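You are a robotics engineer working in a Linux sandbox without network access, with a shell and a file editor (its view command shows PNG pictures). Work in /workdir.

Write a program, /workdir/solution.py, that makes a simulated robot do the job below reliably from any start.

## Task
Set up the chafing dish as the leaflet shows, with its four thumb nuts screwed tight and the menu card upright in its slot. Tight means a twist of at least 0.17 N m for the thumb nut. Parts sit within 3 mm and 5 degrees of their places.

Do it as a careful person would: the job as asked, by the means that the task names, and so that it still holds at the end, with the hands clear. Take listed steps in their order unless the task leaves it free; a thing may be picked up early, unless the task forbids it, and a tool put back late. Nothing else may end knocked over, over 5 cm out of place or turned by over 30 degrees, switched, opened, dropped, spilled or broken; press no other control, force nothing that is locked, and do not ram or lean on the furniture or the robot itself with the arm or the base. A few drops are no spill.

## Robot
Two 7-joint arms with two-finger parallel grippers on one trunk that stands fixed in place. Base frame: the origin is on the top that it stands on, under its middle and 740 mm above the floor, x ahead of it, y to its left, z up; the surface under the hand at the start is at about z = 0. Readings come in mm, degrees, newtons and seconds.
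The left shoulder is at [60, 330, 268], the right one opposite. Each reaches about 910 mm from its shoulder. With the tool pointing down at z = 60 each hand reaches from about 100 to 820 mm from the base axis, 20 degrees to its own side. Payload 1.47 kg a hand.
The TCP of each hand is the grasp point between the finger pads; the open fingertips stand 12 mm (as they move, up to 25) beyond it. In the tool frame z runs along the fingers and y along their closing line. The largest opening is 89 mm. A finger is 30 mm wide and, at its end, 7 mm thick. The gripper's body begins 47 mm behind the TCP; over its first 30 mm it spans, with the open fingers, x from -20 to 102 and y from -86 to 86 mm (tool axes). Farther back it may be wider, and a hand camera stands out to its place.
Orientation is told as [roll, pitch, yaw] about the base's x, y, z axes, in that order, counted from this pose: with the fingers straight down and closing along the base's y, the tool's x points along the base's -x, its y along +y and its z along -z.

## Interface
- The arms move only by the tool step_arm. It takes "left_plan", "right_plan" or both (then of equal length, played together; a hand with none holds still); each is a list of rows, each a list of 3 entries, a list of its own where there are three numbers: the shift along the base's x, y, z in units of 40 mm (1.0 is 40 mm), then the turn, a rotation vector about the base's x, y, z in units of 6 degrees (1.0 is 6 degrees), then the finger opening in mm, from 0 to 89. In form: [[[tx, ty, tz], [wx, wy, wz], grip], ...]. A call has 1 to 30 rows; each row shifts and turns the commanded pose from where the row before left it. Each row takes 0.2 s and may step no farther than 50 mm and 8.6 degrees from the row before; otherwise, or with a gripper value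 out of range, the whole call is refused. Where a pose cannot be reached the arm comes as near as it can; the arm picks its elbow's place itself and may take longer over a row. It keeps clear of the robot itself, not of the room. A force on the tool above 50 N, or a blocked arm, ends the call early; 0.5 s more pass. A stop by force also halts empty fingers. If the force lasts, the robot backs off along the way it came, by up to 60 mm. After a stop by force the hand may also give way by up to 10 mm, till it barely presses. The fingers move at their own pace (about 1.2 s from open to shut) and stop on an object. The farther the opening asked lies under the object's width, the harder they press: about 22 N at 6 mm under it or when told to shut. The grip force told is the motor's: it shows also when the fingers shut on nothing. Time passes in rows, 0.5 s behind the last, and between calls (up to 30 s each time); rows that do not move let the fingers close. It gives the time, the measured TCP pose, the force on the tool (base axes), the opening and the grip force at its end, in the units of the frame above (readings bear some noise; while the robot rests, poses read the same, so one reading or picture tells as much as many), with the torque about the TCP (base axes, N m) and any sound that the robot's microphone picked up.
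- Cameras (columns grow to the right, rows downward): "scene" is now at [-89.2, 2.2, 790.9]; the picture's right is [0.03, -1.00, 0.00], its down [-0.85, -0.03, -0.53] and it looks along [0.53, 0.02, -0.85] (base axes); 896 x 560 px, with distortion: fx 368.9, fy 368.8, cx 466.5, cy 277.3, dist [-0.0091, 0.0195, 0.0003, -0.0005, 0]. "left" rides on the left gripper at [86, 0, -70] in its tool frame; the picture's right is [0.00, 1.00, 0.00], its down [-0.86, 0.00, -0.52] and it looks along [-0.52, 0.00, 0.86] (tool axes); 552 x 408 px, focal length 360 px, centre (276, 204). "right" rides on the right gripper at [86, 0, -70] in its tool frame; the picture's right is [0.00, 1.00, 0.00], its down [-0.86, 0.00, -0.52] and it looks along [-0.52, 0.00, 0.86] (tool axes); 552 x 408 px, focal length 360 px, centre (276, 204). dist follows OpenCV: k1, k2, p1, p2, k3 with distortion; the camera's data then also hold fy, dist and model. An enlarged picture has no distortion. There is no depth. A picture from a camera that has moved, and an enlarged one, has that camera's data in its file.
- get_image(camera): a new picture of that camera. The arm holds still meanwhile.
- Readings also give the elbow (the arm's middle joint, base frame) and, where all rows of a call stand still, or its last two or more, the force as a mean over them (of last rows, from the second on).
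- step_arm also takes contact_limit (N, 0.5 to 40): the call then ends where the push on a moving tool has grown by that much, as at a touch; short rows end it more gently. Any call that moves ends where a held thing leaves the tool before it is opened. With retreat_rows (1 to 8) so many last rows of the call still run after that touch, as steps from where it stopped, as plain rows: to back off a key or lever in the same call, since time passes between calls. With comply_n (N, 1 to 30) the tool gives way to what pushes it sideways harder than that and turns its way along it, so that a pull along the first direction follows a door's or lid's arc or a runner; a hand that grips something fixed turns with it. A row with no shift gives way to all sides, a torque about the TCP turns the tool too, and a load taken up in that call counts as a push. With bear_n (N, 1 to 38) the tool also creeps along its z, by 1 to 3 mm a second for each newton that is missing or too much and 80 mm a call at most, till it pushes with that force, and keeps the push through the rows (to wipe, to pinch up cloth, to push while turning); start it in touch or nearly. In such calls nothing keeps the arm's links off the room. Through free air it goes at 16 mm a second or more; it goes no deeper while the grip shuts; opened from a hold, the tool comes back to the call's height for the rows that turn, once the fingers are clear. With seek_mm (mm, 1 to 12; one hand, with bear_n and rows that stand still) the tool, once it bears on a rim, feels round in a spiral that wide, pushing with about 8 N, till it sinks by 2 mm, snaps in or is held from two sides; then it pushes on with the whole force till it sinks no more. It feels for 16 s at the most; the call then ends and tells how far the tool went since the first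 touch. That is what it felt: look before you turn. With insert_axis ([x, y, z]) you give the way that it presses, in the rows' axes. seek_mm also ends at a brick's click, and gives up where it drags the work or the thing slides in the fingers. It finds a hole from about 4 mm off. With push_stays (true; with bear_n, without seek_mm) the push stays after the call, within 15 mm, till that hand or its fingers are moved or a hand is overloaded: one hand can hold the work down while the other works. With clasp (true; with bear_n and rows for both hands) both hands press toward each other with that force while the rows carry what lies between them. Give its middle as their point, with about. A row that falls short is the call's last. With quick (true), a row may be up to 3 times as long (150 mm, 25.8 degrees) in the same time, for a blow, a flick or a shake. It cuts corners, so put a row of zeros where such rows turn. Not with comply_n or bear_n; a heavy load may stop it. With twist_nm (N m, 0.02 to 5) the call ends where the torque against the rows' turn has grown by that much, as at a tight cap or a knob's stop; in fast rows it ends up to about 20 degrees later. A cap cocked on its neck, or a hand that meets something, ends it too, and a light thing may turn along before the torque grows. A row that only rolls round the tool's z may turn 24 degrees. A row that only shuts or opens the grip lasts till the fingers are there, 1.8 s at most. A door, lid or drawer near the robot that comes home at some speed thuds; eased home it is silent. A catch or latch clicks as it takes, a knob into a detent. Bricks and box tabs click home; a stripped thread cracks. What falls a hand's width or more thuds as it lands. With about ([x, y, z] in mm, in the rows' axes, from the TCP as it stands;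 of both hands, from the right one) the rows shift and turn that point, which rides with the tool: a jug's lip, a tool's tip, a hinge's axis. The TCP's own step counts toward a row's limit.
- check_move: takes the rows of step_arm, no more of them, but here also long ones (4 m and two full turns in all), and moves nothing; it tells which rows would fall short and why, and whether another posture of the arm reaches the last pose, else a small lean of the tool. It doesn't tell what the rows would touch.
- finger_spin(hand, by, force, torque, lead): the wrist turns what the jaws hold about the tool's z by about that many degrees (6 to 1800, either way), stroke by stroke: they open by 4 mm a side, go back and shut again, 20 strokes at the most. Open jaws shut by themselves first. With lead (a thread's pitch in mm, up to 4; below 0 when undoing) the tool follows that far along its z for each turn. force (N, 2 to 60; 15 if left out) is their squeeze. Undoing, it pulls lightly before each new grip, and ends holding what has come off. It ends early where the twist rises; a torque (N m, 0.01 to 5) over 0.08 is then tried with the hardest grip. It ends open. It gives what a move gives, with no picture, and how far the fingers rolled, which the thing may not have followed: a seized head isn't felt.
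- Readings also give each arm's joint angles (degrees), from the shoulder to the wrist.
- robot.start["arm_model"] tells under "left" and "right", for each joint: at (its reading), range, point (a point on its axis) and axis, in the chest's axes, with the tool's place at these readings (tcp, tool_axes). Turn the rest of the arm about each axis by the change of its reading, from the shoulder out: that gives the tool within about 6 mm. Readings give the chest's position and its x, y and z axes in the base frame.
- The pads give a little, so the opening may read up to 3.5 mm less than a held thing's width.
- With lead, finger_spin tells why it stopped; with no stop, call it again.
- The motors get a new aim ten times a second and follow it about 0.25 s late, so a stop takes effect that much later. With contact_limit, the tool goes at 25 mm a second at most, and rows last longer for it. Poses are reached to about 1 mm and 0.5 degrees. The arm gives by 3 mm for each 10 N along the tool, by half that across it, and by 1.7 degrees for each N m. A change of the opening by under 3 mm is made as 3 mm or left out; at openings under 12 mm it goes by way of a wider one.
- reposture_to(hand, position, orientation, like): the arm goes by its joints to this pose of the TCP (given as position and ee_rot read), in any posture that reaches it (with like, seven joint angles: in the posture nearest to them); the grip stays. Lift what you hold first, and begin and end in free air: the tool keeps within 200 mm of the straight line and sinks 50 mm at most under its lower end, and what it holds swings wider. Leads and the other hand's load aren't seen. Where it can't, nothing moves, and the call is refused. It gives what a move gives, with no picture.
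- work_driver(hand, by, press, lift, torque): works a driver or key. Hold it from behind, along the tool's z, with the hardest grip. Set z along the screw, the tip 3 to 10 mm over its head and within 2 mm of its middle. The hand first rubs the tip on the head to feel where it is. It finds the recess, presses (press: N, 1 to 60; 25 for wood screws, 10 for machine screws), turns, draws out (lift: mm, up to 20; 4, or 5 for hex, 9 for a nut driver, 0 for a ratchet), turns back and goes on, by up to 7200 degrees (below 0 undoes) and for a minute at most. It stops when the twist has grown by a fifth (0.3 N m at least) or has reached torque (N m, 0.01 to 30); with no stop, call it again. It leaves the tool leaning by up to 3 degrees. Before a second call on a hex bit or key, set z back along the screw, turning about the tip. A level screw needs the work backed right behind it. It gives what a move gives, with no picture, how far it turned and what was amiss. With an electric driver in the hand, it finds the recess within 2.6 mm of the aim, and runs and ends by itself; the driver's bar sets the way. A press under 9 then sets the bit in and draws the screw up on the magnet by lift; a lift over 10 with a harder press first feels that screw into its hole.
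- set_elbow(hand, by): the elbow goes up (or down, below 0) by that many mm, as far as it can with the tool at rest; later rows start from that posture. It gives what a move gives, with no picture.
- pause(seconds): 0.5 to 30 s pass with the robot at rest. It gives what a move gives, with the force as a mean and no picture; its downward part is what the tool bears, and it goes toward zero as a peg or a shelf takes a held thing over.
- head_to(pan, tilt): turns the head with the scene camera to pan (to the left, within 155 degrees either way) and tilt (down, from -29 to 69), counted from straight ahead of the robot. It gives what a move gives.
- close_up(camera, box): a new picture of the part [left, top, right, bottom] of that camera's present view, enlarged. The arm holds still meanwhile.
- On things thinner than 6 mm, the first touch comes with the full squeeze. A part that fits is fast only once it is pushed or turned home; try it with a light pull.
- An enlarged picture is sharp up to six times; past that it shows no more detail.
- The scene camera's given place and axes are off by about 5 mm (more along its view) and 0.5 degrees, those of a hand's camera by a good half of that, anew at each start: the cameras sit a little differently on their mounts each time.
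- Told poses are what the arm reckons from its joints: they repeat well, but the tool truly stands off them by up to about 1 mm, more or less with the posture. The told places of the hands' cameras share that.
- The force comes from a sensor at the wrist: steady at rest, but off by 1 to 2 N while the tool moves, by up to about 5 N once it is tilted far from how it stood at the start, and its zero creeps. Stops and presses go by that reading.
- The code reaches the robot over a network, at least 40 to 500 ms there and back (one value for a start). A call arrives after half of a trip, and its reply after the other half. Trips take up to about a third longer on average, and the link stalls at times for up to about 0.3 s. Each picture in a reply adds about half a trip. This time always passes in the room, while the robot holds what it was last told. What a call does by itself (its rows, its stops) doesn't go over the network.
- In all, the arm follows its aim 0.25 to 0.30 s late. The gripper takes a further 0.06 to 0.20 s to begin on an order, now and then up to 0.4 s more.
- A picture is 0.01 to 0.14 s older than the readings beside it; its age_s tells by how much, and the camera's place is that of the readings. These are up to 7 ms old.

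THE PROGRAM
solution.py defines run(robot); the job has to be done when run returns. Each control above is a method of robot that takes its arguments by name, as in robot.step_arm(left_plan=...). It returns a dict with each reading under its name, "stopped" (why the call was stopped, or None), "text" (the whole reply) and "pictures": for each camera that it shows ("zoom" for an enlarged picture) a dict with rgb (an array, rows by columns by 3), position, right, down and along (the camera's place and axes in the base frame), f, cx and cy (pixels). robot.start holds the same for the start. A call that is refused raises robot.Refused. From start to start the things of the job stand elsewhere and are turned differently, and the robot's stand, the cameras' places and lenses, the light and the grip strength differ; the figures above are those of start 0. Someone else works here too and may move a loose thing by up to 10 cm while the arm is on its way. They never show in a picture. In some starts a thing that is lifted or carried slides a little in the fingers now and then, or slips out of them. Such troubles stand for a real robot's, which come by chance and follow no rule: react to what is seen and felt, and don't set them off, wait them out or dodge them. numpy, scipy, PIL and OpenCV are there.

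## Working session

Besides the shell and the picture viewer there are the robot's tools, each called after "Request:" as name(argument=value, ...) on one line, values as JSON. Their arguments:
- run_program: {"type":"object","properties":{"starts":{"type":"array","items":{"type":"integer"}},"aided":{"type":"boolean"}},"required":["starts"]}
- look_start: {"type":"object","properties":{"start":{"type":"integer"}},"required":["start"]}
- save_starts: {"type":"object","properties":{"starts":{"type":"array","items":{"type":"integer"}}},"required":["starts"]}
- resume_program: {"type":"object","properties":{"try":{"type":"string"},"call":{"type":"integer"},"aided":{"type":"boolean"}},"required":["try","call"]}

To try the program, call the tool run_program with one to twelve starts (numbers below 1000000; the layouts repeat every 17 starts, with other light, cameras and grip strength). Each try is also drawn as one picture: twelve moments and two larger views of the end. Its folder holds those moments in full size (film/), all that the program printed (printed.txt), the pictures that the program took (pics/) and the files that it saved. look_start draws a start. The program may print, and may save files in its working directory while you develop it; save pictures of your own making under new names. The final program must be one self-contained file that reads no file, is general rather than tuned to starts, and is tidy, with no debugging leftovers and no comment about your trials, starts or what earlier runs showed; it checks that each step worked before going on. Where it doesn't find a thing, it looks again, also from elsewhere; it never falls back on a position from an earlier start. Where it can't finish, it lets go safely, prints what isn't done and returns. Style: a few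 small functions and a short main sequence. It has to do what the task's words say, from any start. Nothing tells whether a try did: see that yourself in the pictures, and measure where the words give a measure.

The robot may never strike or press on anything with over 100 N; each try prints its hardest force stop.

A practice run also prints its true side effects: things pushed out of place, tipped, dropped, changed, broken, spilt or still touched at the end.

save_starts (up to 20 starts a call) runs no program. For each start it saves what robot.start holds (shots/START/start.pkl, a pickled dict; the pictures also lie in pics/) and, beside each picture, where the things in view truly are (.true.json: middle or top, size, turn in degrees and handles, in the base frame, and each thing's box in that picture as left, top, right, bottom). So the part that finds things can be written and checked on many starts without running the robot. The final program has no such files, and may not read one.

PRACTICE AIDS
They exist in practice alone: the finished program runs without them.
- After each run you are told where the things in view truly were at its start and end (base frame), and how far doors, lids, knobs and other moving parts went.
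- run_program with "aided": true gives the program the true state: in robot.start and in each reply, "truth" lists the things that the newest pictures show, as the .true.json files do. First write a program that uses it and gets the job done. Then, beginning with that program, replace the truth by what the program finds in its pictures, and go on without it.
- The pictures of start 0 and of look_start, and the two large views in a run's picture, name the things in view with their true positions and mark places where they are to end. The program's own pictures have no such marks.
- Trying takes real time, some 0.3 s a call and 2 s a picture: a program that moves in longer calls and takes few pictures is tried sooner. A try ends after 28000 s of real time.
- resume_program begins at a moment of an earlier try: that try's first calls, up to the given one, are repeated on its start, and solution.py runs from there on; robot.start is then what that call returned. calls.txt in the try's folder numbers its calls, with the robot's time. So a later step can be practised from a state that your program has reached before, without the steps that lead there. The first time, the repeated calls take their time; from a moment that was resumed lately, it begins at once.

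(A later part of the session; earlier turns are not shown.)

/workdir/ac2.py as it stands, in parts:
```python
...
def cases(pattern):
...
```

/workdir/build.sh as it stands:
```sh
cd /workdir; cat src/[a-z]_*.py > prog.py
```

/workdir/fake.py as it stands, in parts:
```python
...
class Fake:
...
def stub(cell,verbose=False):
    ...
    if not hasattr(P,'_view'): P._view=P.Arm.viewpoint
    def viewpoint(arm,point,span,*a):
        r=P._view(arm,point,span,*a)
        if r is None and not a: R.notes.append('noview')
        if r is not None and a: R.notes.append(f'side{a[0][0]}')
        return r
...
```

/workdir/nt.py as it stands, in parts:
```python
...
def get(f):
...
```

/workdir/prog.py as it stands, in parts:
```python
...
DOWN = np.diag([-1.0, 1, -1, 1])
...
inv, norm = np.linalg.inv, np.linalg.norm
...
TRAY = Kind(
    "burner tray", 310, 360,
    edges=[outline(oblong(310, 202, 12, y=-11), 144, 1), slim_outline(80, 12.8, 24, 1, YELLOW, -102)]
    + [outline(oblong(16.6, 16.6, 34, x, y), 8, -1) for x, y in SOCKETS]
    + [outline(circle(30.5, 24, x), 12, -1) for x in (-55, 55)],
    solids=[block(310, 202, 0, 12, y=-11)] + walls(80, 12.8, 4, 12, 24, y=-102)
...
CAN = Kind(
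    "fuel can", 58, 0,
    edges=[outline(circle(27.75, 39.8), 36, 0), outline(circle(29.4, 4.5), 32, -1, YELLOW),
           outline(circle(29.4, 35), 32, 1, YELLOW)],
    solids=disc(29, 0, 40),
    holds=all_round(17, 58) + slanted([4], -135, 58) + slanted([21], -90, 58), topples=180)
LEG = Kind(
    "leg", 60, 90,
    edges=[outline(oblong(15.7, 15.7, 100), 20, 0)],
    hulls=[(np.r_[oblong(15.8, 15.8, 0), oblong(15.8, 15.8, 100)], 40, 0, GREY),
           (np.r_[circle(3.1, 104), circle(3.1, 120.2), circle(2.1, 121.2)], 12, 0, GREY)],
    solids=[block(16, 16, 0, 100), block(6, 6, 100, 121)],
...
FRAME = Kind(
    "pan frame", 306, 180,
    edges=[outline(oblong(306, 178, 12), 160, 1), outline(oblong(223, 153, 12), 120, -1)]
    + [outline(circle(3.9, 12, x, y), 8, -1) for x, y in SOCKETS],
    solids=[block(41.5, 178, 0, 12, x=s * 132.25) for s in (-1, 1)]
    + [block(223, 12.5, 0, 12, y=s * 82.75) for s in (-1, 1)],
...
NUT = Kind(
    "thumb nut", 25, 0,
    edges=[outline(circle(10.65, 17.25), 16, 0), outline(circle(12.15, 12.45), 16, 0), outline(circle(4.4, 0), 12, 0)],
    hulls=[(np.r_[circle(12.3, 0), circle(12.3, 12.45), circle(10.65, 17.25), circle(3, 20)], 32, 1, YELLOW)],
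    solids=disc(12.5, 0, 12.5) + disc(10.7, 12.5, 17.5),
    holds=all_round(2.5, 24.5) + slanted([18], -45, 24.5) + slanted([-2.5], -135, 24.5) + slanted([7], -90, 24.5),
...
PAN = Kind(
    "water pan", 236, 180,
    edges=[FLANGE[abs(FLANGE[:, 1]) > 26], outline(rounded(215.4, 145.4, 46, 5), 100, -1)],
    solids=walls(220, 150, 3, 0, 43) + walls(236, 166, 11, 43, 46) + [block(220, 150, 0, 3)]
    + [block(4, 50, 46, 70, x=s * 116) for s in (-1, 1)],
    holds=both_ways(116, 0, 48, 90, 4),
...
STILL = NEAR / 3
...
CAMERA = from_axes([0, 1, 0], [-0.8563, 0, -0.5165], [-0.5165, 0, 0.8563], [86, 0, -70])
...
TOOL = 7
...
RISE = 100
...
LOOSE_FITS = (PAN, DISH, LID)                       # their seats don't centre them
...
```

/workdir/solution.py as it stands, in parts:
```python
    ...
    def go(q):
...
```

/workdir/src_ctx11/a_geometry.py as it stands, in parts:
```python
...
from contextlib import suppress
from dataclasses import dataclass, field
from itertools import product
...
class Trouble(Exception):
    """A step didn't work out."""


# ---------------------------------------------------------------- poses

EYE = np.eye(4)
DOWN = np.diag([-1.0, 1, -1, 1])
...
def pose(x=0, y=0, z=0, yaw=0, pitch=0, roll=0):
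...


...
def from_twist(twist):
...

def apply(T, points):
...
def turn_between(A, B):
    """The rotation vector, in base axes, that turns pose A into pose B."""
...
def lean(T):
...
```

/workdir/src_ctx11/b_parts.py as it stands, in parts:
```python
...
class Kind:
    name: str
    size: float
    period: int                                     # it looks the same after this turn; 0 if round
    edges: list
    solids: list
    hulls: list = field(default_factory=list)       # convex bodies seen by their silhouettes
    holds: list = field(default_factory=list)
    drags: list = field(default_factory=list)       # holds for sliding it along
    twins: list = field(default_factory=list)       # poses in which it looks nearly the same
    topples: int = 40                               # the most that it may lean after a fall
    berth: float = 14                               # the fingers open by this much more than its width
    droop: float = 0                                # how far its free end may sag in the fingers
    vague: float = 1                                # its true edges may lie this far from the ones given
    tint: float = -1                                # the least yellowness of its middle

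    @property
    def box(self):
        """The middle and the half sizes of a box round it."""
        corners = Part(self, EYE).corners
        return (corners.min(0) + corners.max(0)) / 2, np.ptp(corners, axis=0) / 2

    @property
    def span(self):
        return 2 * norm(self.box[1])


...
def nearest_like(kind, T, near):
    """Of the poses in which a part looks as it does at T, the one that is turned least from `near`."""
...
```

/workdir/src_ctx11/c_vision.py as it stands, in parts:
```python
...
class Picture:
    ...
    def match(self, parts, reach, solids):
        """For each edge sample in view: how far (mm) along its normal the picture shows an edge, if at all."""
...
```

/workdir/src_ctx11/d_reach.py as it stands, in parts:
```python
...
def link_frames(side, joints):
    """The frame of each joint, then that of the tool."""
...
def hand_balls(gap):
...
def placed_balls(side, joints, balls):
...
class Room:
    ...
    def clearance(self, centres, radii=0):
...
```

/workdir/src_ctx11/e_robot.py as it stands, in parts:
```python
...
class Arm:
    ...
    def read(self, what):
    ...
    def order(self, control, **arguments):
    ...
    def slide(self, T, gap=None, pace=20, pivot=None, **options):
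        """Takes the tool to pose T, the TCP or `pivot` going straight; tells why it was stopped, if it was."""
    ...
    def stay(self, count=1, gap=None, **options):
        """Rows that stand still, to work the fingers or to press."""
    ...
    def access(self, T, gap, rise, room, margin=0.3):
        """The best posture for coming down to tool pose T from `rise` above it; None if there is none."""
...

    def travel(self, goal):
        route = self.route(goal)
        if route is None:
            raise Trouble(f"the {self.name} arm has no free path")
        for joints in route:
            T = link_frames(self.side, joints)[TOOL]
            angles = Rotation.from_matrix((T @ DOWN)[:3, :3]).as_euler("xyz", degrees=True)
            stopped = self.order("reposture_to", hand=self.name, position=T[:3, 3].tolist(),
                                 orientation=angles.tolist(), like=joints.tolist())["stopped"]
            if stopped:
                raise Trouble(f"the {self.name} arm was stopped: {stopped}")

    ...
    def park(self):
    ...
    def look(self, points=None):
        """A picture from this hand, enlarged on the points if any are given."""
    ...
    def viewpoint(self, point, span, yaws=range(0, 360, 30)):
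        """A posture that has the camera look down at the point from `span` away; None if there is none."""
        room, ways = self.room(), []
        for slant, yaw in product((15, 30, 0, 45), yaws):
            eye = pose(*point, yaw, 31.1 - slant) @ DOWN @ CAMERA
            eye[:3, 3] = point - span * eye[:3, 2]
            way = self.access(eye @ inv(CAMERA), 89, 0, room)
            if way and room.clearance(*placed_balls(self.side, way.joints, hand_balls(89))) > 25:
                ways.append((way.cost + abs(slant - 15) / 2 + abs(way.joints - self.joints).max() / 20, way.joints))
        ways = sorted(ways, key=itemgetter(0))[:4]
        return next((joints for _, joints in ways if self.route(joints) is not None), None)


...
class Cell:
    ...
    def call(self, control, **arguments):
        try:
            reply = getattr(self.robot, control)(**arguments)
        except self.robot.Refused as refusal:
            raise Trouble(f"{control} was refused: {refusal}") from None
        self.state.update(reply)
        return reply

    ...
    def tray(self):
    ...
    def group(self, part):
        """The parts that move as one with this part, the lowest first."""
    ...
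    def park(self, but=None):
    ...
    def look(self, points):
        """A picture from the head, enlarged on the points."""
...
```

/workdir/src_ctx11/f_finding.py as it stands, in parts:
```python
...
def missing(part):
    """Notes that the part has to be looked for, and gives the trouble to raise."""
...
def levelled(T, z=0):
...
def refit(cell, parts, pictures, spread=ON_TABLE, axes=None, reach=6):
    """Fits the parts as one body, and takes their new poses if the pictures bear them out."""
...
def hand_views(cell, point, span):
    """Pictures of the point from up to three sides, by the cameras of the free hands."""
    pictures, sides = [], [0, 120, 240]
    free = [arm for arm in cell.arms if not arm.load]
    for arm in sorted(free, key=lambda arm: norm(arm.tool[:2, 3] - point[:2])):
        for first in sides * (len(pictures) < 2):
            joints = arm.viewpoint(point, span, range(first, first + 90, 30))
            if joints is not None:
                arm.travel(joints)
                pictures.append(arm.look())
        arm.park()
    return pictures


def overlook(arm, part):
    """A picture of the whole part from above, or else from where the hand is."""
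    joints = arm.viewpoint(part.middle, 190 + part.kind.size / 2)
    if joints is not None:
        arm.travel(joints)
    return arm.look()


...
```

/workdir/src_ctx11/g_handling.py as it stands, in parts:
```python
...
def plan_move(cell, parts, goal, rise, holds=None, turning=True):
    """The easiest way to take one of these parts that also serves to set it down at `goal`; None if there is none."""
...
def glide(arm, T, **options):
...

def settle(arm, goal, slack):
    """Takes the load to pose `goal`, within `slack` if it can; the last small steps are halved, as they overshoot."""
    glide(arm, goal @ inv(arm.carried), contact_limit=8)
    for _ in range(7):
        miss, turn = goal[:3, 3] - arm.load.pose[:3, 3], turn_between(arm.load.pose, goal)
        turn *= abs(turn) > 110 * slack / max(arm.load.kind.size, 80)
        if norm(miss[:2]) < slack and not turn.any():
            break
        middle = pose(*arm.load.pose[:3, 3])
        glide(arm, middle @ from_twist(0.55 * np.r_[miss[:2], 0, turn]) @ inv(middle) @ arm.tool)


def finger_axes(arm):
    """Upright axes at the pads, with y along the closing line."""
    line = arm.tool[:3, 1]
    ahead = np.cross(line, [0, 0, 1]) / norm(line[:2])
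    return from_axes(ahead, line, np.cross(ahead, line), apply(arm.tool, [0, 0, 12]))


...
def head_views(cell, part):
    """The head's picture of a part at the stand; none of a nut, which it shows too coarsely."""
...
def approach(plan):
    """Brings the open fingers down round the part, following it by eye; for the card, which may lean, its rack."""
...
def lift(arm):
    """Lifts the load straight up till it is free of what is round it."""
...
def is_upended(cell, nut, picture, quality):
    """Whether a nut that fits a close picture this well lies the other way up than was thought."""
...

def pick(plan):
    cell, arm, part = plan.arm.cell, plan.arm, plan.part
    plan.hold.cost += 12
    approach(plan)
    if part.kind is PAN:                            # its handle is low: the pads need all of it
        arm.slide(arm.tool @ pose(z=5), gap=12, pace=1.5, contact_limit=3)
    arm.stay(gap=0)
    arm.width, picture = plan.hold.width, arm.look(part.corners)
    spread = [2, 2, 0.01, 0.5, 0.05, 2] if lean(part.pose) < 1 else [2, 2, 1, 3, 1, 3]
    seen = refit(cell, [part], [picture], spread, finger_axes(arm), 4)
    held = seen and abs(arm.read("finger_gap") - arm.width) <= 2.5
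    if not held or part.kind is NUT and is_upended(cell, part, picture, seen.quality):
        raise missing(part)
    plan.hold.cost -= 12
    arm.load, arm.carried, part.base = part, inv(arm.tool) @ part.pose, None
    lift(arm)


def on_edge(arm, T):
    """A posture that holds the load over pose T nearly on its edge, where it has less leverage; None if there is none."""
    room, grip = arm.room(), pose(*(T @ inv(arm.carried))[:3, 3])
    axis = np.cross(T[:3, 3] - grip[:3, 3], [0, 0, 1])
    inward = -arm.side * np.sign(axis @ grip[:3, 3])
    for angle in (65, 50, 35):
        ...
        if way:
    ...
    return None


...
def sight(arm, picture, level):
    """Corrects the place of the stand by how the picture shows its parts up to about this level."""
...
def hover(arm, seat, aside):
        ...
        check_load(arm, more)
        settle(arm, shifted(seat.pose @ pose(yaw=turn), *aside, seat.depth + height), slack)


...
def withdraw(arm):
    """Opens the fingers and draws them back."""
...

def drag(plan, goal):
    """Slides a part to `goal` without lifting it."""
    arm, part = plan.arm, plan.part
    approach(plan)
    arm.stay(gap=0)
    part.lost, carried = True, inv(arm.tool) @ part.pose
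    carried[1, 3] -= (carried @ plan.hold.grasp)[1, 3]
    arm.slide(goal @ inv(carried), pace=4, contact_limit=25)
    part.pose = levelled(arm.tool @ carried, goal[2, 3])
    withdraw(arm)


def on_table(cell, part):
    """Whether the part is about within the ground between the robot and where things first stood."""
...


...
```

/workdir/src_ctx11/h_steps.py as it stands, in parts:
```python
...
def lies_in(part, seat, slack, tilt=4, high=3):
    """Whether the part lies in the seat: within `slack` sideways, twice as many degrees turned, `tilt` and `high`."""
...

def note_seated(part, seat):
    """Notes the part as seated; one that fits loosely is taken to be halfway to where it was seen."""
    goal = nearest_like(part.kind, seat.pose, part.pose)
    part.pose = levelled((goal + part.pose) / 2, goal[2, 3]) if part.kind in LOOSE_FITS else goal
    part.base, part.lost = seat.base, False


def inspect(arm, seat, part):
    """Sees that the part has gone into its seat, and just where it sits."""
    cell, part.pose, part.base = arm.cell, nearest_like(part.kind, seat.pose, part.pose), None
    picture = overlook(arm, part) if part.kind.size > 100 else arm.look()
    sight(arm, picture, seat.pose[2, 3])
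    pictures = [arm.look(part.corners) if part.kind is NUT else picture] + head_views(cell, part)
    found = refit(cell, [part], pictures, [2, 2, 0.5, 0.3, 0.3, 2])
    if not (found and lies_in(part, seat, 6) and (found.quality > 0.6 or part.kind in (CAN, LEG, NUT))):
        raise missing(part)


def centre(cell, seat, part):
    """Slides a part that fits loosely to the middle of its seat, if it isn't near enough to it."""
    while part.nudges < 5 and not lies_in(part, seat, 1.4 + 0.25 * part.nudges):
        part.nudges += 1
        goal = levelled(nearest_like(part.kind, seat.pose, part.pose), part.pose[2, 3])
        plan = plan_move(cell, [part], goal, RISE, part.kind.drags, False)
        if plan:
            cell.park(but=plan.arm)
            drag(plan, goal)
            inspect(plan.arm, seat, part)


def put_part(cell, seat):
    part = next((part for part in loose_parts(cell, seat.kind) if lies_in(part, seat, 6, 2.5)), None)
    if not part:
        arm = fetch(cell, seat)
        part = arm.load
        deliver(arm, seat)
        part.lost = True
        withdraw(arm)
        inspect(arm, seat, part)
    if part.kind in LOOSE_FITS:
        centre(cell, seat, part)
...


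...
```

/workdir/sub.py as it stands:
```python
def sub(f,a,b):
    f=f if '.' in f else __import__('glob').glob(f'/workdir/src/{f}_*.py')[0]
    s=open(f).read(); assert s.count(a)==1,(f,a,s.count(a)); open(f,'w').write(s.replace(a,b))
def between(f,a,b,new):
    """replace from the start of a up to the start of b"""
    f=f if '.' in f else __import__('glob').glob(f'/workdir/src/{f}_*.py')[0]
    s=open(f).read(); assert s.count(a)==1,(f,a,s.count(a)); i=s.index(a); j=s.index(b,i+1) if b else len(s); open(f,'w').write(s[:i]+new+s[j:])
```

```bash
cd /workdir && cat > /tmp/e.py <<'EOF'
from sub import *
sub('a','''    """A step didn't work out."""
''','''    """A step didn't work out."""


class Refusal(Trouble):
    """The robot refused a call."""
''')
sub('e','''raise Trouble(f"{control} was refused: {refusal}")''','''raise Refusal(f"{control} was refused: {refusal}")''')
between('e','    def travel(self, goal):','    @property\n    def parked','''    def reposture(self, joints, halvings=2):
        """Goes to the posture, in halves if the robot finds no way there in one go."""
        T = link_frames(self.side, joints)[TOOL]
        angles = Rotation.from_matrix((T @ DOWN)[:3, :3]).as_euler("xyz", degrees=True)
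        try:
            stopped = self.order("reposture_to", hand=self.name, position=T[:3, 3].tolist(),
                                 orientation=angles.tolist(), like=joints.tolist())["stopped"]
            if stopped:
                raise Trouble(f"the {self.name} arm was stopped: {stopped}")
        except Refusal:
            if not halvings:
                raise
            for half in ((self.joints + joints) / 2, joints):
                self.reposture(half, halvings - 1)

    def travel(self, goal):
        route = self.route(goal)
        if route is None:
            raise Trouble(f"the {self.name} arm has no free path")
        for joints in route:
            self.reposture(joints)

''')
between('g','def settle(','def finger_axes','''def settle(arm, goal, size, slack, limit=8):
    """Takes what the fingers hold to about `slack` from pose `goal`; small steps are halved, as they overshoot."""
    glide(arm, goal @ inv(arm.carried), contact_limit=limit)
    for enough in np.linspace(slack, max(slack, 0.9), 10):
        held = arm.tool @ arm.carried
        miss, turn, middle = (goal - held)[:2, 3], turn_between(held, goal), pose(*held[:3, 3])
        turn *= abs(turn) > 110 * enough / max(size, 80)
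        if norm(miss) < enough and not turn.any():
            break
        glide(arm, middle @ from_twist(0.55 * np.r_[miss, 0, turn]) @ inv(middle) @ arm.tool)


''')
sub('g','seat.depth + height), slack)','seat.depth + height), seat.kind.size, slack)')
between('g','def pick(plan):','def on_edge','''def grip(plan):
    """Shuts the fingers on the part, which they centre between them."""
    arm, part = plan.arm, plan.part
    arm.stay(gap=0)
    arm.width, arm.carried = plan.hold.width, inv(arm.tool) @ part.pose
    arm.carried[1, 3] -= (arm.carried @ plan.hold.grasp)[1, 3]
    part.pose = arm.tool @ arm.carried


def pick(plan):
    cell, arm, part = plan.arm.cell, plan.arm, plan.part
    plan.hold.cost += 12
    approach(plan)
    if part.kind is PAN:                            # its handle is low: the pads need all of it
        arm.stay(gap=10)
        arm.slide(arm.tool @ pose(z=5), pace=1.5, contact_limit=3)
    grip(plan)
    picture, spread = arm.look(part.corners), [2, 2, 0.01, 0.5, 0.05, 2] if lean(part.pose) < 1 else [2, 2, 1, 3, 1, 3]
    seen = refit(cell, [part], [picture], spread, finger_axes(arm), 4)
    doubtful = part.kind is NUT and (not seen or is_upended(cell, part, picture, seen.quality))
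    if doubtful or abs(arm.read("finger_gap") - arm.width) > 2.5:
        raise missing(part)
    plan.hold.cost -= 12
    arm.load, arm.carried, part.base = part, inv(arm.tool) @ part.pose, None
    lift(arm)


''')
between('g','def drag(plan, goal):','def on_table','''def drag(plan, goal):
    """Slides a part, without lifting it, by as much as it lies off `goal`."""
    arm, part, move = plan.arm, plan.part, goal @ inv(plan.part.pose)
    approach(plan)
    goal, part.lost = move @ part.pose, True
    grip(plan)
    with suppress(Trouble):
        settle(arm, goal, part.kind.size, 0.6, 25)
    part.pose = levelled(arm.tool @ arm.carried, goal[2, 3])
    withdraw(arm)


''')
between('h','def note_seated','def put_part','''def note_seated(part, seat):
    """Notes the part as seated; one that fits loosely is taken to be where it was seen."""
    goal = nearest_like(part.kind, seat.pose, part.pose)
    part.pose = levelled(part.pose, goal[2, 3]) if part.kind in LOOSE_FITS else goal
    part.base, part.lost = seat.base, False


def gauge(cell, part, picture):
    """Measures in one picture just how the tray, the frame and a part on them lie to each other."""
    stand = cell.group(cell.tray)
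    for body in [[part]] + [[one for one in stand if one.kind in kinds] for kinds in ((FRAME, NUT), (TRAY, CAN))]:
        refit(cell, body, [picture], STILL, reach=2)


def inspect(arm, seat, part):
    """Sees that the part has gone into its seat, and just where it sits."""
    cell, part.pose, part.base = arm.cell, nearest_like(part.kind, seat.pose, part.pose), None
    picture = overlook(arm, part) if part.kind.size > 100 else arm.look()
    sight(arm, picture, seat.pose[2, 3])
    pictures = [arm.look(part.corners) if part.kind is NUT else picture] + head_views(cell, part)
    found = refit(cell, [part], pictures, [2, 2, 0.5, 0.3, 0.3, 2])
    if not (found and lies_in(part, seat, 6) and (found.quality > 0.6 or part.kind in (CAN, LEG, NUT))):
        raise missing(part)
    if part.kind in LOOSE_FITS:
        part.pose = levelled(part.pose, seat.pose[2, 3])
        gauge(cell, part, picture)


def centre(cell, seat, part):
    """Slides a part that fits loosely till it is near both the middle of its seat and its place on the tray."""
    x, _, z = (inv(cell.tray.pose) @ seat.pose)[:3, 3]
    seats = seat, replace(seat, base=cell.tray, local=pose(53 * round(x / 53), 0, z))
    while part.nudges < 5 and not all(lies_in(part, one, 1.4 + 0.2 * part.nudges) for one in seats):
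        part.nudges += 1
        goal = levelled(sum(nearest_like(part.kind, one.pose, part.pose) for one in seats) / 2, part.pose[2, 3])
        plan = plan_move(cell, [part], goal, RISE, part.kind.drags, False)
        if plan:
            cell.park(but=plan.arm)
            drag(plan, goal)
            inspect(plan.arm, seat, part)


''')
sub('a','dataclass, field','dataclass, field, replace')
EOF
PYTHONPATH=. python /tmp/e.py && sh build.sh && export OMP_NUM_THREADS=1 && cat > /tmp/t.py <<'EOF'
from ac2 import *
# where does the camera stand when the tray is / isn't visible?
for f,true in cases('034_start14[345]'):
    parts,others,pics,d=get(f); tray=[p for p in others if p.kind is TRAY][0]
    n=len(pics[0].match([tray],2,[s for p in others+parts if p is not tray for s in p.solids])[0])
    print(f[5:-4],apply(inv(tray.pose),pics[0].pose[:3,3]).round(),apply(inv(tray.pose),parts[0].middle).round(),n)
EOF
PYTHONPATH=. python /tmp/t.py
```

```text
Traceback (most recent call last):
  File "/tmp/t.py", line 1, in <module>
    from ac2 import *
  File "/workdir/ac2.py", line 2, in <module>
    from nt import *
  File "/workdir/nt.py", line 1, in <module>
    import dev,glob,pickle,sys,cv2
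  File "/workdir/dev.py", line 3, in <module>
    import numpy as np, cv2
ModuleNotFoundError: No module named 'cv2'
```

```bash
cd /workdir && export OMP_NUM_THREADS=1 && PYTHONPATH=.:$PYTHONPATH python /tmp/t.py
```

```text
034_start143/o/0291_frame [-66. -59. 446.] [ -1.   0. 118.] 144
034_start143/o/0523_pan [-25. -78. 411.] [  0.  -1. 116.] 73
034_start143/o/0552_dish [-105.  -46.  365.] [-54.  -1. 117.] 55
034_start143/o/0581_dish [ 37.  63. 368.] [ 53.  -0. 117.] 0
034_start143/o/0610_lid [-118.   21.  405.] [-54.  -1. 157.] 0
034_start143/o/0642_lid [  2. -45. 404.] [ 52.  -0. 157.] 43
034_start143/o/0656_lid [-11.  21. 404.] [ 52.  -1. 157.] 0
034_start144/o/0311_frame [-35. -83. 453.] [  0.   0. 118.] 154
034_start144/o/0494_pan [-31. -76. 417.] [  1.  -0. 116.] 73
034_start144/o/0529_dish [-80. -63. 372.] [-53.   0. 117.] 61
034_start144/o/0559_dish [-13.  -9. 368.] [ 53.   1. 117.] 0
034_start144/o/0588_lid [-81. -64. 411.] [-53.  -0. 157.] 64
034_start144/o/0618_lid [-10.  28. 411.] [ 53.   1. 157.] 0
034_start145/o/0293_frame [-13. -89. 453.] [ -0.   0. 118.] 136
034_start145/o/0479_pan [-11. -81. 418.] [  1.  -2. 116.] 74
034_start145/o/0515_dish [-63. -66. 372.] [-53.   0. 117.] 62
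034_start145/o/0546_dish [ 32.  63. 369.] [ 54.  -1. 117.] 0
034_start145/o/0575_lid [-106.   43.  411.] [-53.  -0. 157.] 0
034_start145/o/0589_lid [-120.   10.  411.] [-53.  -1. 157.] 0
034_start145/o/0618_lid [ 80. -63. 411.] [ 54.  -0. 157.] 64
```

```bash
cd /workdir && cat > /tmp/e.py <<'EOF'
from sub import *
between('e','    def viewpoint(','        ways = sorted(ways, key=itemgetter(0))[:4]','''    def viewpoint(self, point, span, yaws=range(0, 360, 30), facing=(0, 0, 0)):
        """A posture that has the camera look down at the point from `span` away; None if there is none."""
        room, ways = self.room(), []
        for slant, yaw in product((15, 30, 0, 45), yaws):
            eye = pose(*point, yaw, 31.1 - slant) @ DOWN @ CAMERA
            eye[:3, 3] = point - span * eye[:3, 2]
            way = self.access(eye @ inv(CAMERA), 89, 0, room)
            if way and room.clearance(*placed_balls(self.side, way.joints, hand_balls(89))) > 25:
                poor_view = abs(slant - 15) / 2 - 15 * pose(yaw=yaw)[:3, 0] @ facing
                ways.append((way.cost + poor_view + abs(way.joints - self.joints).max() / 20, way.joints))
''')
between('f','def overlook(','    if joints is not None:\n        arm.travel(joints)\n    return arm.look()','''def overlook(arm, part, facing=(0, 0, 0)):
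    """A picture of the whole part from above, if possible facing this way, or else from where the hand is."""
    joints = arm.viewpoint(part.middle, 190 + part.kind.size / 2, facing=facing)
''')
sub('h','picture = overlook(arm, part) if part','picture = overlook(arm, part, cell.tray.pose[:3, 1]) if part')
sub('fake.py','def viewpoint(arm,point,span,*a):\n        r=P._view(arm,point,span,*a)','def viewpoint(arm,point,span,*a,**k):\n        r=P._view(arm,point,span,*a,**k)')
EOF
PYTHONPATH=. python /tmp/e.py && sh build.sh && export OMP_NUM_THREADS=1 && time timeout 570 python fake.py 2>&1 | cut -c1-190
```

```text
0: 17
   frame (12, 'slide') calls44 48s ['cost 100>32', 'cost 137>45']
1: 17
   tray (45, 'travel') calls12 4s ['cost 1014>47']
   frame (45, 'travel') calls26 1s ['side0', 'side120', 'side240']
3: 17
   frame (-3, 'slide') calls52 47s ['cost 41>0', 'cost 999>168', 'side120', 'side240']
4: 17
   tray (45, 'travel') calls12 10s ['cost 1014>33']
   frame (0, 'travel') calls48 51s ['cost 159>60', 'cost 58>0', 'side240']
5: 17
   frame (5, 'travel') calls28 4s ['side0', 'side120', 'side240']
6: 17
   frame (4, 'slide') calls51 32s ['cost 187>95', 'cost 88>0', 'side120', 'side240']
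7: 17
   frame (3, 'slide') calls52 72s ['cost 191>54', 'cost 86>0', 'side120', 'side240']
8: 17
   tray (45, 'travel') calls12 10s ['cost 1014>31']
   frame (7, 'slide') calls28 13s ['cost 87>87', 'side120', 'side240']
   pan (26, 'travel') calls42 24s ['cost 59>12']
9: 17
   frame (16, 'slide') calls31 19s ['cost 49>30']
10: 17
   tray (45, 'travel') calls12 10s ['cost 1014>31']
   frame (10, 'slide') calls54 50s ['cost 223>52', 'cost 70>0', 'side120', 'side240']
11: 17
   leg (13, 'slide') calls15 1s []
   frame (13, 'slide') calls42 46s ['cost 122>29', 'cost 86>0']
12: 17
   frame (4, 'travel') calls39 31s ['cost 101>37', 'side120', 'side240']
   pan (29, 'slide') calls41 13s ['cost 60>7']
13: 17
   tray (45, 'travel') calls12 5s ['cost 1014>43']
   frame (23, 'travel') calls27 1s ['side0', 'side120', 'side240']
16: 17
   frame (-2, 'travel') calls35 18s ['cost 56>27', 'side240']
real	7m34.276s
user	14m47.223s
sys	0m5.729s
```

```bash
cd /workdir && cp devsol.py solution.py && cat solution.py
```

```text
import sys; sys.path.insert(0,'/workdir')
import dev
def run(robot):
    dev.full()(robot)
```

Request:
run_program(starts=[156,157,159,160,161,163,169,170], aided=true)

```text
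start 156: the program ran to its end; ended at 2068 s after 806 calls; force stops 0; side effects: none; picture: runs/036_start156/film.png
truly, at the start (base frame, mm): burner tray middle [524.0, -118.0, 17.0], turned 132.0 degrees; square leg middle [739.0, -83.0, 66.0], turned 141.0 degrees; square leg middle [701.0, -52.0, 66.0], turned 141.0 degrees; square leg middle [662.0, -20.0, 66.0], turned 141.0 degrees; square leg middle [623.0, 11.0, 66.0], turned 141.0 degrees; fuel can middle [443.0, 268.0, 21.0], turned 149.0 degrees; fuel can middle [330.0, 352.0, 21.0], turned 117.0 degrees; pan frame middle [858.0, -268.0, 6.0], turned 139.0 degrees; water pan middle [692.0, -432.0, 35.0], turned 134.0 degrees; food dish middle [269.0, -11.0, 32.0], turned -120.0 degrees; dish lid middle [375.0, 93.0, 16.0], turned -138.0 degrees; food dish middle [144.0, 151.0, 32.0], turned -154.0 degrees; dish lid middle [272.0, 240.0, 16.0], turned -137.0 degrees; menu card middle [549.0, 71.0, 33.0], turned 141.0 degrees; thumb nut middle [551.0, 193.0, 10.0], turned 144.0 degrees; thumb nut middle [511.0, 217.0, 10.0], turned 124.0 degrees
truly, at the end (base frame, mm): burner tray middle [495.0, -145.0, 17.0], turned 132.0 degrees; square leg middle [351.0, -91.0, 73.0], turned 40.0 degrees; square leg middle [624.0, -214.0, 73.0], turned 130.0 degrees; square leg middle [535.0, -294.0, 73.0], turned 130.0 degrees; square leg middle [440.0, -10.0, 73.0], turned 131.0 degrees; fuel can middle [524.0, -193.0, 33.0], turned 146.0 degrees; pan frame middle [488.0, -153.0, 118.0], turned 132.0 degrees; water pan middle [488.0, -152.0, 116.0], turned 132.0 degrees; food dish middle [524.0, -192.0, 117.0], turned -47.0 degrees; dish lid middle [523.0, -192.0, 157.0], turned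 133.0 degrees; food dish middle [452.0, -113.0, 117.0], turned -48.0 degrees; dish lid middle [454.0, -113.0, 157.0], turned 132.0 degrees; menu card middle [573.0, 100.0, 5.0], turned 143.0 degrees; thumb nut middle [440.0, -10.0, 134.0], turned 133.0 degrees; thumb nut middle [351.0, -91.0, 134.0], turned 114.0 degrees; thumb nut middle [535.0, -294.0, 134.0], turned 144.0 degrees
FAILED the menu card doesn't get into its place

start 157: the program ran to its end; ended at 1334 s after 546 calls; force stops 0; side effects: none; picture: runs/036_start157/film.png
truly, at the start (base frame, mm): burner tray middle [556.0, -86.0, 17.0], turned 139.0 degrees; square leg middle [755.0, -72.0, 66.0], turned 135.0 degrees; square leg middle [720.0, -36.0, 66.0], turned 135.0 degrees; square leg middle [685.0, -1.0, 66.0], turned 135.0 degrees; square leg middle [650.0, 35.0, 66.0], turned 135.0 degrees; fuel can middle [424.0, 253.0, 21.0], turned 137.0 degrees; fuel can middle [337.0, 365.0, 21.0], turned 148.0 degrees; pan frame middle [880.0, -277.0, 6.0], turned 135.0 degrees; water pan middle [709.0, -426.0, 35.0], turned 141.0 degrees; food dish middle [285.0, 22.0, 32.0], turned -144.0 degrees; dish lid middle [386.0, 113.0, 16.0], turned -130.0 degrees; food dish middle [117.0, 115.0, 32.0], turned -96.0 degrees; dish lid middle [248.0, 247.0, 16.0], turned -131.0 degrees; menu card middle [583.0, 102.0, 33.0], turned 135.0 degrees; thumb nut middle [544.0, 198.0, 10.0], turned 143.0 degrees; thumb nut middle [486.0, 217.0, 10.0], turned 132.0 degrees
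truly, at the end (base frame, mm): burner tray middle [530.0, -114.0, 17.0], turned 139.0 degrees; square leg middle [380.0, -78.0, 73.0], turned 49.0 degrees; square leg middle [666.0, -167.0, 73.0], turned 137.0 degrees; square leg middle [459.0, 12.0, 73.0], turned 137.0 degrees; square leg middle [588.0, -257.0, 73.0], turned 137.0 degrees; fuel can middle [566.0, -159.0, 33.0], turned 141.0 degrees; fuel can middle [482.0, -87.0, 33.0], turned 152.0 degrees; pan frame middle [525.0, -122.0, 118.0], turned 139.0 degrees; water pan middle [658.0, -426.0, 35.0], turned 141.0 degrees; food dish middle [283.0, 22.0, 32.0], turned -145.0 degrees; dish lid middle [384.0, 114.0, 16.0], turned -132.0 degrees; food dish middle [117.0, 115.0, 32.0], turned -96.0 degrees; dish lid middle [248.0, 247.0, 16.0], turned -131.0 degrees; menu card middle [583.0, 102.0, 33.0], turned 135.0 degrees; thumb nut middle [459.0, 12.0, 134.0], turned 141.0 degrees; thumb nut middle [338.0, -80.0, 12.0], turned 140.0 degrees
FAILED the thumb nut doesn't get into its place

start 159: the program ran to its end; ended at 1824 s after 840 calls; force stops 0; side effects: none; picture: runs/036_start159/film.png
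truly, at the start (base frame, mm): burner tray middle [539.0, -94.0, 17.0], turned 133.0 degrees; square leg middle [750.0, -101.0, 66.0], turned 126.0 degrees; square leg middle [720.0, -60.0, 66.0], turned 126.0 degrees; square leg middle [691.0, -20.0, 66.0], turned 126.0 degrees; square leg middle [661.0, 20.0, 66.0], turned 126.0 degrees; fuel can middle [421.0, 266.0, 21.0], turned 160.0 degrees; fuel can middle [350.0, 326.0, 21.0], turned 116.0 degrees; pan frame middle [870.0, -260.0, 6.0], turned 133.0 degrees; water pan middle [695.0, -374.0, 35.0], turned 136.0 degrees; food dish middle [291.0, 8.0, 32.0], turned -141.0 degrees; dish lid middle [384.0, 120.0, 16.0], turned -141.0 degrees; food dish middle [122.0, 78.0, 32.0], turned -135.0 degrees; dish lid middle [224.0, 260.0, 16.0], turned -156.0 degrees; menu card middle [605.0, 97.0, 33.0], turned 126.0 degrees; thumb nut middle [547.0, 185.0, 10.0], turned 153.0 degrees; thumb nut middle [511.0, 230.0, 10.0], turned 117.0 degrees
truly, at the end (base frame, mm): burner tray middle [539.0, -94.0, 17.0], turned 133.0 degrees; square leg middle [393.0, -43.0, 73.0], turned 42.0 degrees; square leg middle [480.0, 39.0, 73.0], turned 41.0 degrees; square leg middle [668.0, -159.0, 73.0], turned 131.0 degrees; square leg middle [581.0, -242.0, 73.0], turned 131.0 degrees; fuel can middle [569.0, -141.0, 33.0], turned -179.0 degrees; fuel can middle [493.0, -62.0, 33.0], turned 115.0 degrees; pan frame middle [531.0, -101.0, 118.0], turned 134.0 degrees; water pan middle [532.0, -102.0, 116.0], turned 134.0 degrees; food dish middle [568.0, -139.0, 117.0], turned 134.0 degrees; dish lid middle [567.0, -140.0, 157.0], turned 134.0 degrees; food dish middle [495.0, -63.0, 117.0], turned -47.0 degrees; dish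 lid middle [494.0, -64.0, 157.0], turned 133.0 degrees; menu card middle [605.0, -32.0, 40.0], turned 133.0 degrees; thumb nut middle [480.0, 39.0, 134.0], turned 140.0 degrees; thumb nut middle [393.0, -43.0, 134.0], turned 109.0 degrees

start 160: the program ran to its end; ended at 727 s after 353 calls; force stops 0; side effects: cd leaflet is still touched; picture: runs/036_start160/film.png
truly, at the start (base frame, mm): burner tray middle [531.0, -95.0, 17.0], turned 136.0 degrees; square leg middle [772.0, -41.0, 66.0], turned 135.0 degrees; square leg middle [737.0, -5.0, 66.0], turned 135.0 degrees; square leg middle [702.0, 30.0, 66.0], turned 135.0 degrees; square leg middle [667.0, 66.0, 66.0], turned 135.0 degrees; fuel can middle [403.0, 254.0, 21.0], turned 138.0 degrees; fuel can middle [341.0, 304.0, 21.0], turned 129.0 degrees; pan frame middle [874.0, -317.0, 6.0], turned 137.0 degrees; water pan middle [697.0, -437.0, 35.0], turned 133.0 degrees; food dish middle [284.0, 10.0, 32.0], turned -138.0 degrees; dish lid middle [392.0, 113.0, 16.0], turned -133.0 degrees; food dish middle [114.0, 79.0, 32.0], turned -138.0 degrees; dish lid middle [231.0, 222.0, 16.0], turned -144.0 degrees; menu card middle [600.0, 133.0, 33.0], turned 135.0 degrees; thumb nut middle [538.0, 104.0, 10.0], turned 156.0 degrees; thumb nut middle [536.0, 198.0, 10.0], turned 154.0 degrees
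truly, at the end (base frame, mm): burner tray middle [531.0, -95.0, 17.0], turned 136.0 degrees; square leg middle [383.0, -52.0, 73.0], turned 46.0 degrees; square leg middle [664.0, -154.0, 73.0], turned 134.0 degrees; square leg middle [581.0, -241.0, 73.0], turned 135.0 degrees; square leg middle [465.0, 35.0, 73.0], turned 136.0 degrees; fuel can middle [563.0, -142.0, 33.0], turned 139.0 degrees; fuel can middle [483.0, -65.0, 33.0], turned 130.0 degrees; pan frame middle [525.0, -103.0, 118.0], turned 137.0 degrees; water pan middle [684.0, -486.0, 35.0], turned 135.0 degrees; food dish middle [284.0, 10.0, 32.0], turned -138.0 degrees; dish lid middle [392.0, 113.0, 16.0], turned -133.0 degrees; food dish middle [114.0, 79.0, 32.0], turned -138.0 degrees; dish lid middle [231.0, 222.0, 16.0], turned -144.0 degrees; menu card middle [600.0, 133.0, 33.0], turned 135.0 degrees; thumb nut middle [538.0, 104.0, 10.0], turned 156.0 degrees; thumb nut middle [536.0, 198.0, 10.0], turned 154.0 degrees
FAILED the thumb nut doesn't get into its place
EXC Trouble('the right arm has no free path')

start 161: the program ran to its end; ended at 1691 s after 772 calls; force stops 0; side effects: none; picture: runs/036_start161/film.png
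truly, at the start (base frame, mm): burner tray middle [566.0, -86.0, 17.0], turned 140.0 degrees; square leg middle [767.0, -67.0, 66.0], turned 135.0 degrees; square leg middle [732.0, -32.0, 66.0], turned 135.0 degrees; square leg middle [697.0, 4.0, 66.0], turned 135.0 degrees; square leg middle [661.0, 39.0, 66.0], turned 135.0 degrees; fuel can middle [402.0, 227.0, 21.0], turned 135.0 degrees; fuel can middle [334.0, 356.0, 21.0], turned 111.0 degrees; pan frame middle [866.0, -264.0, 6.0], turned 138.0 degrees; water pan middle [727.0, -404.0, 35.0], turned 134.0 degrees; food dish middle [284.0, -8.0, 32.0], turned -141.0 degrees; dish lid middle [364.0, 99.0, 16.0], turned -132.0 degrees; food dish middle [122.0, 113.0, 32.0], turned -158.0 degrees; dish lid middle [218.0, 254.0, 16.0], turned -151.0 degrees; menu card middle [594.0, 106.0, 33.0], turned 135.0 degrees; thumb nut middle [553.0, 190.0, 10.0], turned 131.0 degrees; thumb nut middle [505.0, 217.0, 10.0], turned 126.0 degrees
truly, at the end (base frame, mm): burner tray middle [540.0, -116.0, 17.0], turned 141.0 degrees; square leg middle [389.0, -84.0, 73.0], turned 49.0 degrees; square leg middle [465.0, 9.0, 73.0], turned 139.0 degrees; square leg middle [601.0, -257.0, 73.0], turned 139.0 degrees; fuel can middle [576.0, -159.0, 33.0], turned 140.0 degrees; fuel can middle [492.0, -89.0, 33.0], turned 117.0 degrees; pan frame middle [534.0, -124.0, 118.0], turned 141.0 degrees; water pan middle [534.0, -123.0, 116.0], turned 141.0 degrees; food dish middle [574.0, -158.0, 117.0], turned 140.0 degrees; dish lid middle [575.0, -157.0, 157.0], turned 140.0 degrees; food dish middle [493.0, -91.0, 117.0], turned 141.0 degrees; dish lid middle [494.0, -91.0, 157.0], turned 141.0 degrees; menu card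 middle [598.0, -45.0, 40.0], turned 141.0 degrees; thumb nut middle [465.0, 9.0, 134.0], turned 112.0 degrees; thumb nut middle [389.0, -84.0, 134.0], turned 103.0 degrees; thumb nut middle [601.0, -257.0, 134.0], turned 93.0 degrees

start 163: the program ran to its end; ended at 1713 s after 709 calls; force stops 0; side effects: none; picture: runs/036_start163/film.png
truly, at the start (base frame, mm): burner tray middle [573.0, -90.0, 17.0], turned 135.0 degrees; square leg middle [788.0, -50.0, 66.0], turned 142.0 degrees; square leg middle [749.0, -19.0, 66.0], turned 142.0 degrees; square leg middle [710.0, 12.0, 66.0], turned 142.0 degrees; square leg middle [671.0, 43.0, 66.0], turned 142.0 degrees; fuel can middle [432.0, 260.0, 21.0], turned 133.0 degrees; fuel can middle [358.0, 349.0, 21.0], turned 140.0 degrees; pan frame middle [903.0, -290.0, 6.0], turned 136.0 degrees; water pan middle [723.0, -409.0, 35.0], turned 135.0 degrees; food dish middle [298.0, -7.0, 32.0], turned -129.0 degrees; dish lid middle [406.0, 105.0, 16.0], turned -143.0 degrees; food dish middle [151.0, 120.0, 32.0], turned -151.0 degrees; dish lid middle [285.0, 237.0, 16.0], turned -141.0 degrees; menu card middle [596.0, 102.0, 33.0], turned 142.0 degrees; thumb nut middle [529.0, 200.0, 10.0], turned 146.0 degrees; thumb nut middle [487.0, 226.0, 10.0], turned 138.0 degrees
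truly, at the end (base frame, mm): burner tray middle [544.0, -117.0, 17.0], turned 135.0 degrees; square leg middle [397.0, -71.0, 73.0], turned 43.0 degrees; square leg middle [482.0, 14.0, 73.0], turned -137.0 degrees; square leg middle [591.0, -264.0, 73.0], turned 134.0 degrees; square leg middle [676.0, -179.0, 73.0], turned 133.0 degrees; fuel can middle [498.0, -86.0, 33.0], turned 133.0 degrees; fuel can middle [576.0, -164.0, 33.0], turned 155.0 degrees; pan frame middle [537.0, -125.0, 118.0], turned 135.0 degrees; water pan middle [537.0, -125.0, 116.0], turned 136.0 degrees; food dish middle [574.0, -162.0, 117.0], turned -45.0 degrees; dish lid middle [574.0, -162.0, 157.0], turned 135.0 degrees; food dish middle [500.0, -87.0, 117.0], turned -44.0 degrees; dish lid middle [499.0, -88.0, 157.0], turned 136.0 degrees; menu card middle [609.0, -53.0, 40.0], turned 135.0 degrees; thumb nut middle [482.0, 14.0, 134.0], turned 136.0 degrees; thumb nut middle [397.0, -71.0, 134.0], turned 122.0 degrees

start 169: the program ran to its end; ended at 1673 s after 703 calls; force stops 0; side effects: none; picture: runs/036_start169/film.png
truly, at the start (base frame, mm): burner tray middle [549.0, -81.0, 17.0], turned 140.0 degrees; square leg middle [789.0, -56.0, 66.0], turned 137.0 degrees; square leg middle [753.0, -22.0, 66.0], turned 137.0 degrees; square leg middle [716.0, 13.0, 66.0], turned 137.0 degrees; square leg middle [679.0, 47.0, 66.0], turned 137.0 degrees; fuel can middle [434.0, 281.0, 21.0], turned 145.0 degrees; fuel can middle [319.0, 341.0, 21.0], turned 140.0 degrees; pan frame middle [903.0, -270.0, 6.0], turned 133.0 degrees; water pan middle [710.0, -404.0, 35.0], turned 133.0 degrees; food dish middle [298.0, 32.0, 32.0], turned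 -131.0 degrees; dish lid middle [388.0, 115.0, 16.0], turned -135.0 degrees; food dish middle [122.0, 143.0, 32.0], turned -116.0 degrees; dish lid middle [237.0, 267.0, 16.0], turned -145.0 degrees; menu card middle [610.0, 111.0, 33.0], turned 137.0 degrees; thumb nut middle [533.0, 192.0, 10.0], turned 161.0 degrees; thumb nut middle [488.0, 219.0, 10.0], turned 156.0 degrees
truly, at the end (base frame, mm): burner tray middle [549.0, -81.0, 17.0], turned 140.0 degrees; square leg middle [398.0, -47.0, 73.0], turned 47.0 degrees; square leg middle [476.0, 45.0, 73.0], turned -132.0 degrees; square leg middle [685.0, -133.0, 73.0], turned 138.0 degrees; square leg middle [607.0, -224.0, 73.0], turned 138.0 degrees; fuel can middle [584.0, -125.0, 33.0], turned 149.0 degrees; pan frame middle [542.0, -89.0, 118.0], turned 140.0 degrees; water pan middle [542.0, -90.0, 116.0], turned 140.0 degrees; food dish middle [582.0, -124.0, 117.0], turned 139.0 degrees; dish lid middle [582.0, -124.0, 157.0], turned 139.0 degrees; food dish middle [502.0, -56.0, 117.0], turned 139.0 degrees; dish lid middle [503.0, -55.0, 157.0], turned 139.0 degrees; menu card middle [608.0, -12.0, 40.0], turned 140.0 degrees; thumb nut middle [476.0, 45.0, 134.0], turned 156.0 degrees; thumb nut middle [398.0, -47.0, 134.0], turned 21.0 degrees; thumb nut middle [685.0, -133.0, 134.0], turned 129.0 degrees

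start 170: the program ran to its end; ended at 1646 s after 651 calls; force stops 0; side effects: none; picture: runs/036_start170/film.png
truly, at the start (base frame, mm): burner tray middle [525.0, -119.0, 17.0], turned 138.0 degrees; square leg middle [771.0, -76.0, 66.0], turned 144.0 degrees; square leg middle [731.0, -46.0, 66.0], turned 144.0 degrees; square leg middle [690.0, -17.0, 66.0], turned 144.0 degrees; square leg middle [650.0, 12.0, 66.0], turned 144.0 degrees; fuel can middle [405.0, 251.0, 21.0], turned 129.0 degrees; fuel can middle [367.0, 343.0, 21.0], turned 127.0 degrees; pan frame middle [891.0, -307.0, 6.0], turned 139.0 degrees; water pan middle [684.0, -392.0, 35.0], turned 133.0 degrees; food dish middle [288.0, 21.0, 32.0], turned -149.0 degrees; dish lid middle [384.0, 120.0, 16.0], turned -129.0 degrees; food dish middle [148.0, 149.0, 32.0], turned -139.0 degrees; dish lid middle [268.0, 235.0, 16.0], turned -139.0 degrees; menu card middle [573.0, 68.0, 33.0], turned 144.0 degrees; thumb nut middle [526.0, 179.0, 10.0], turned 131.0 degrees; thumb nut middle [485.0, 224.0, 10.0], turned 153.0 degrees
truly, at the end (base frame, mm): burner tray middle [525.0, -119.0, 17.0], turned 138.0 degrees; square leg middle [376.0, -80.0, 73.0], turned 46.0 degrees; square leg middle [456.0, 9.0, 73.0], turned 137.0 degrees; square leg middle [579.0, -264.0, 73.0], turned 136.0 degrees; fuel can middle [559.0, -165.0, 33.0], turned 132.0 degrees; fuel can middle [477.0, -91.0, 33.0], turned 130.0 degrees; pan frame middle [518.0, -127.0, 118.0], turned 138.0 degrees; water pan middle [518.0, -128.0, 116.0], turned 138.0 degrees; food dish middle [557.0, -163.0, 117.0], turned 138.0 degrees; dish lid middle [478.0, -91.0, 157.0], turned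 -42.0 degrees; food dish middle [478.0, -91.0, 117.0], turned -42.0 degrees; dish lid middle [558.0, -164.0, 157.0], turned 138.0 degrees; menu card middle [585.0, -51.0, 40.0], turned 138.0 degrees; thumb nut middle [456.0, 9.0, 134.0], turned 124.0 degrees; thumb nut middle [376.0, -80.0, 134.0], turned 133.0 degrees; thumb nut middle [579.0, -264.0, 134.0], turned 105.0 degrees
```

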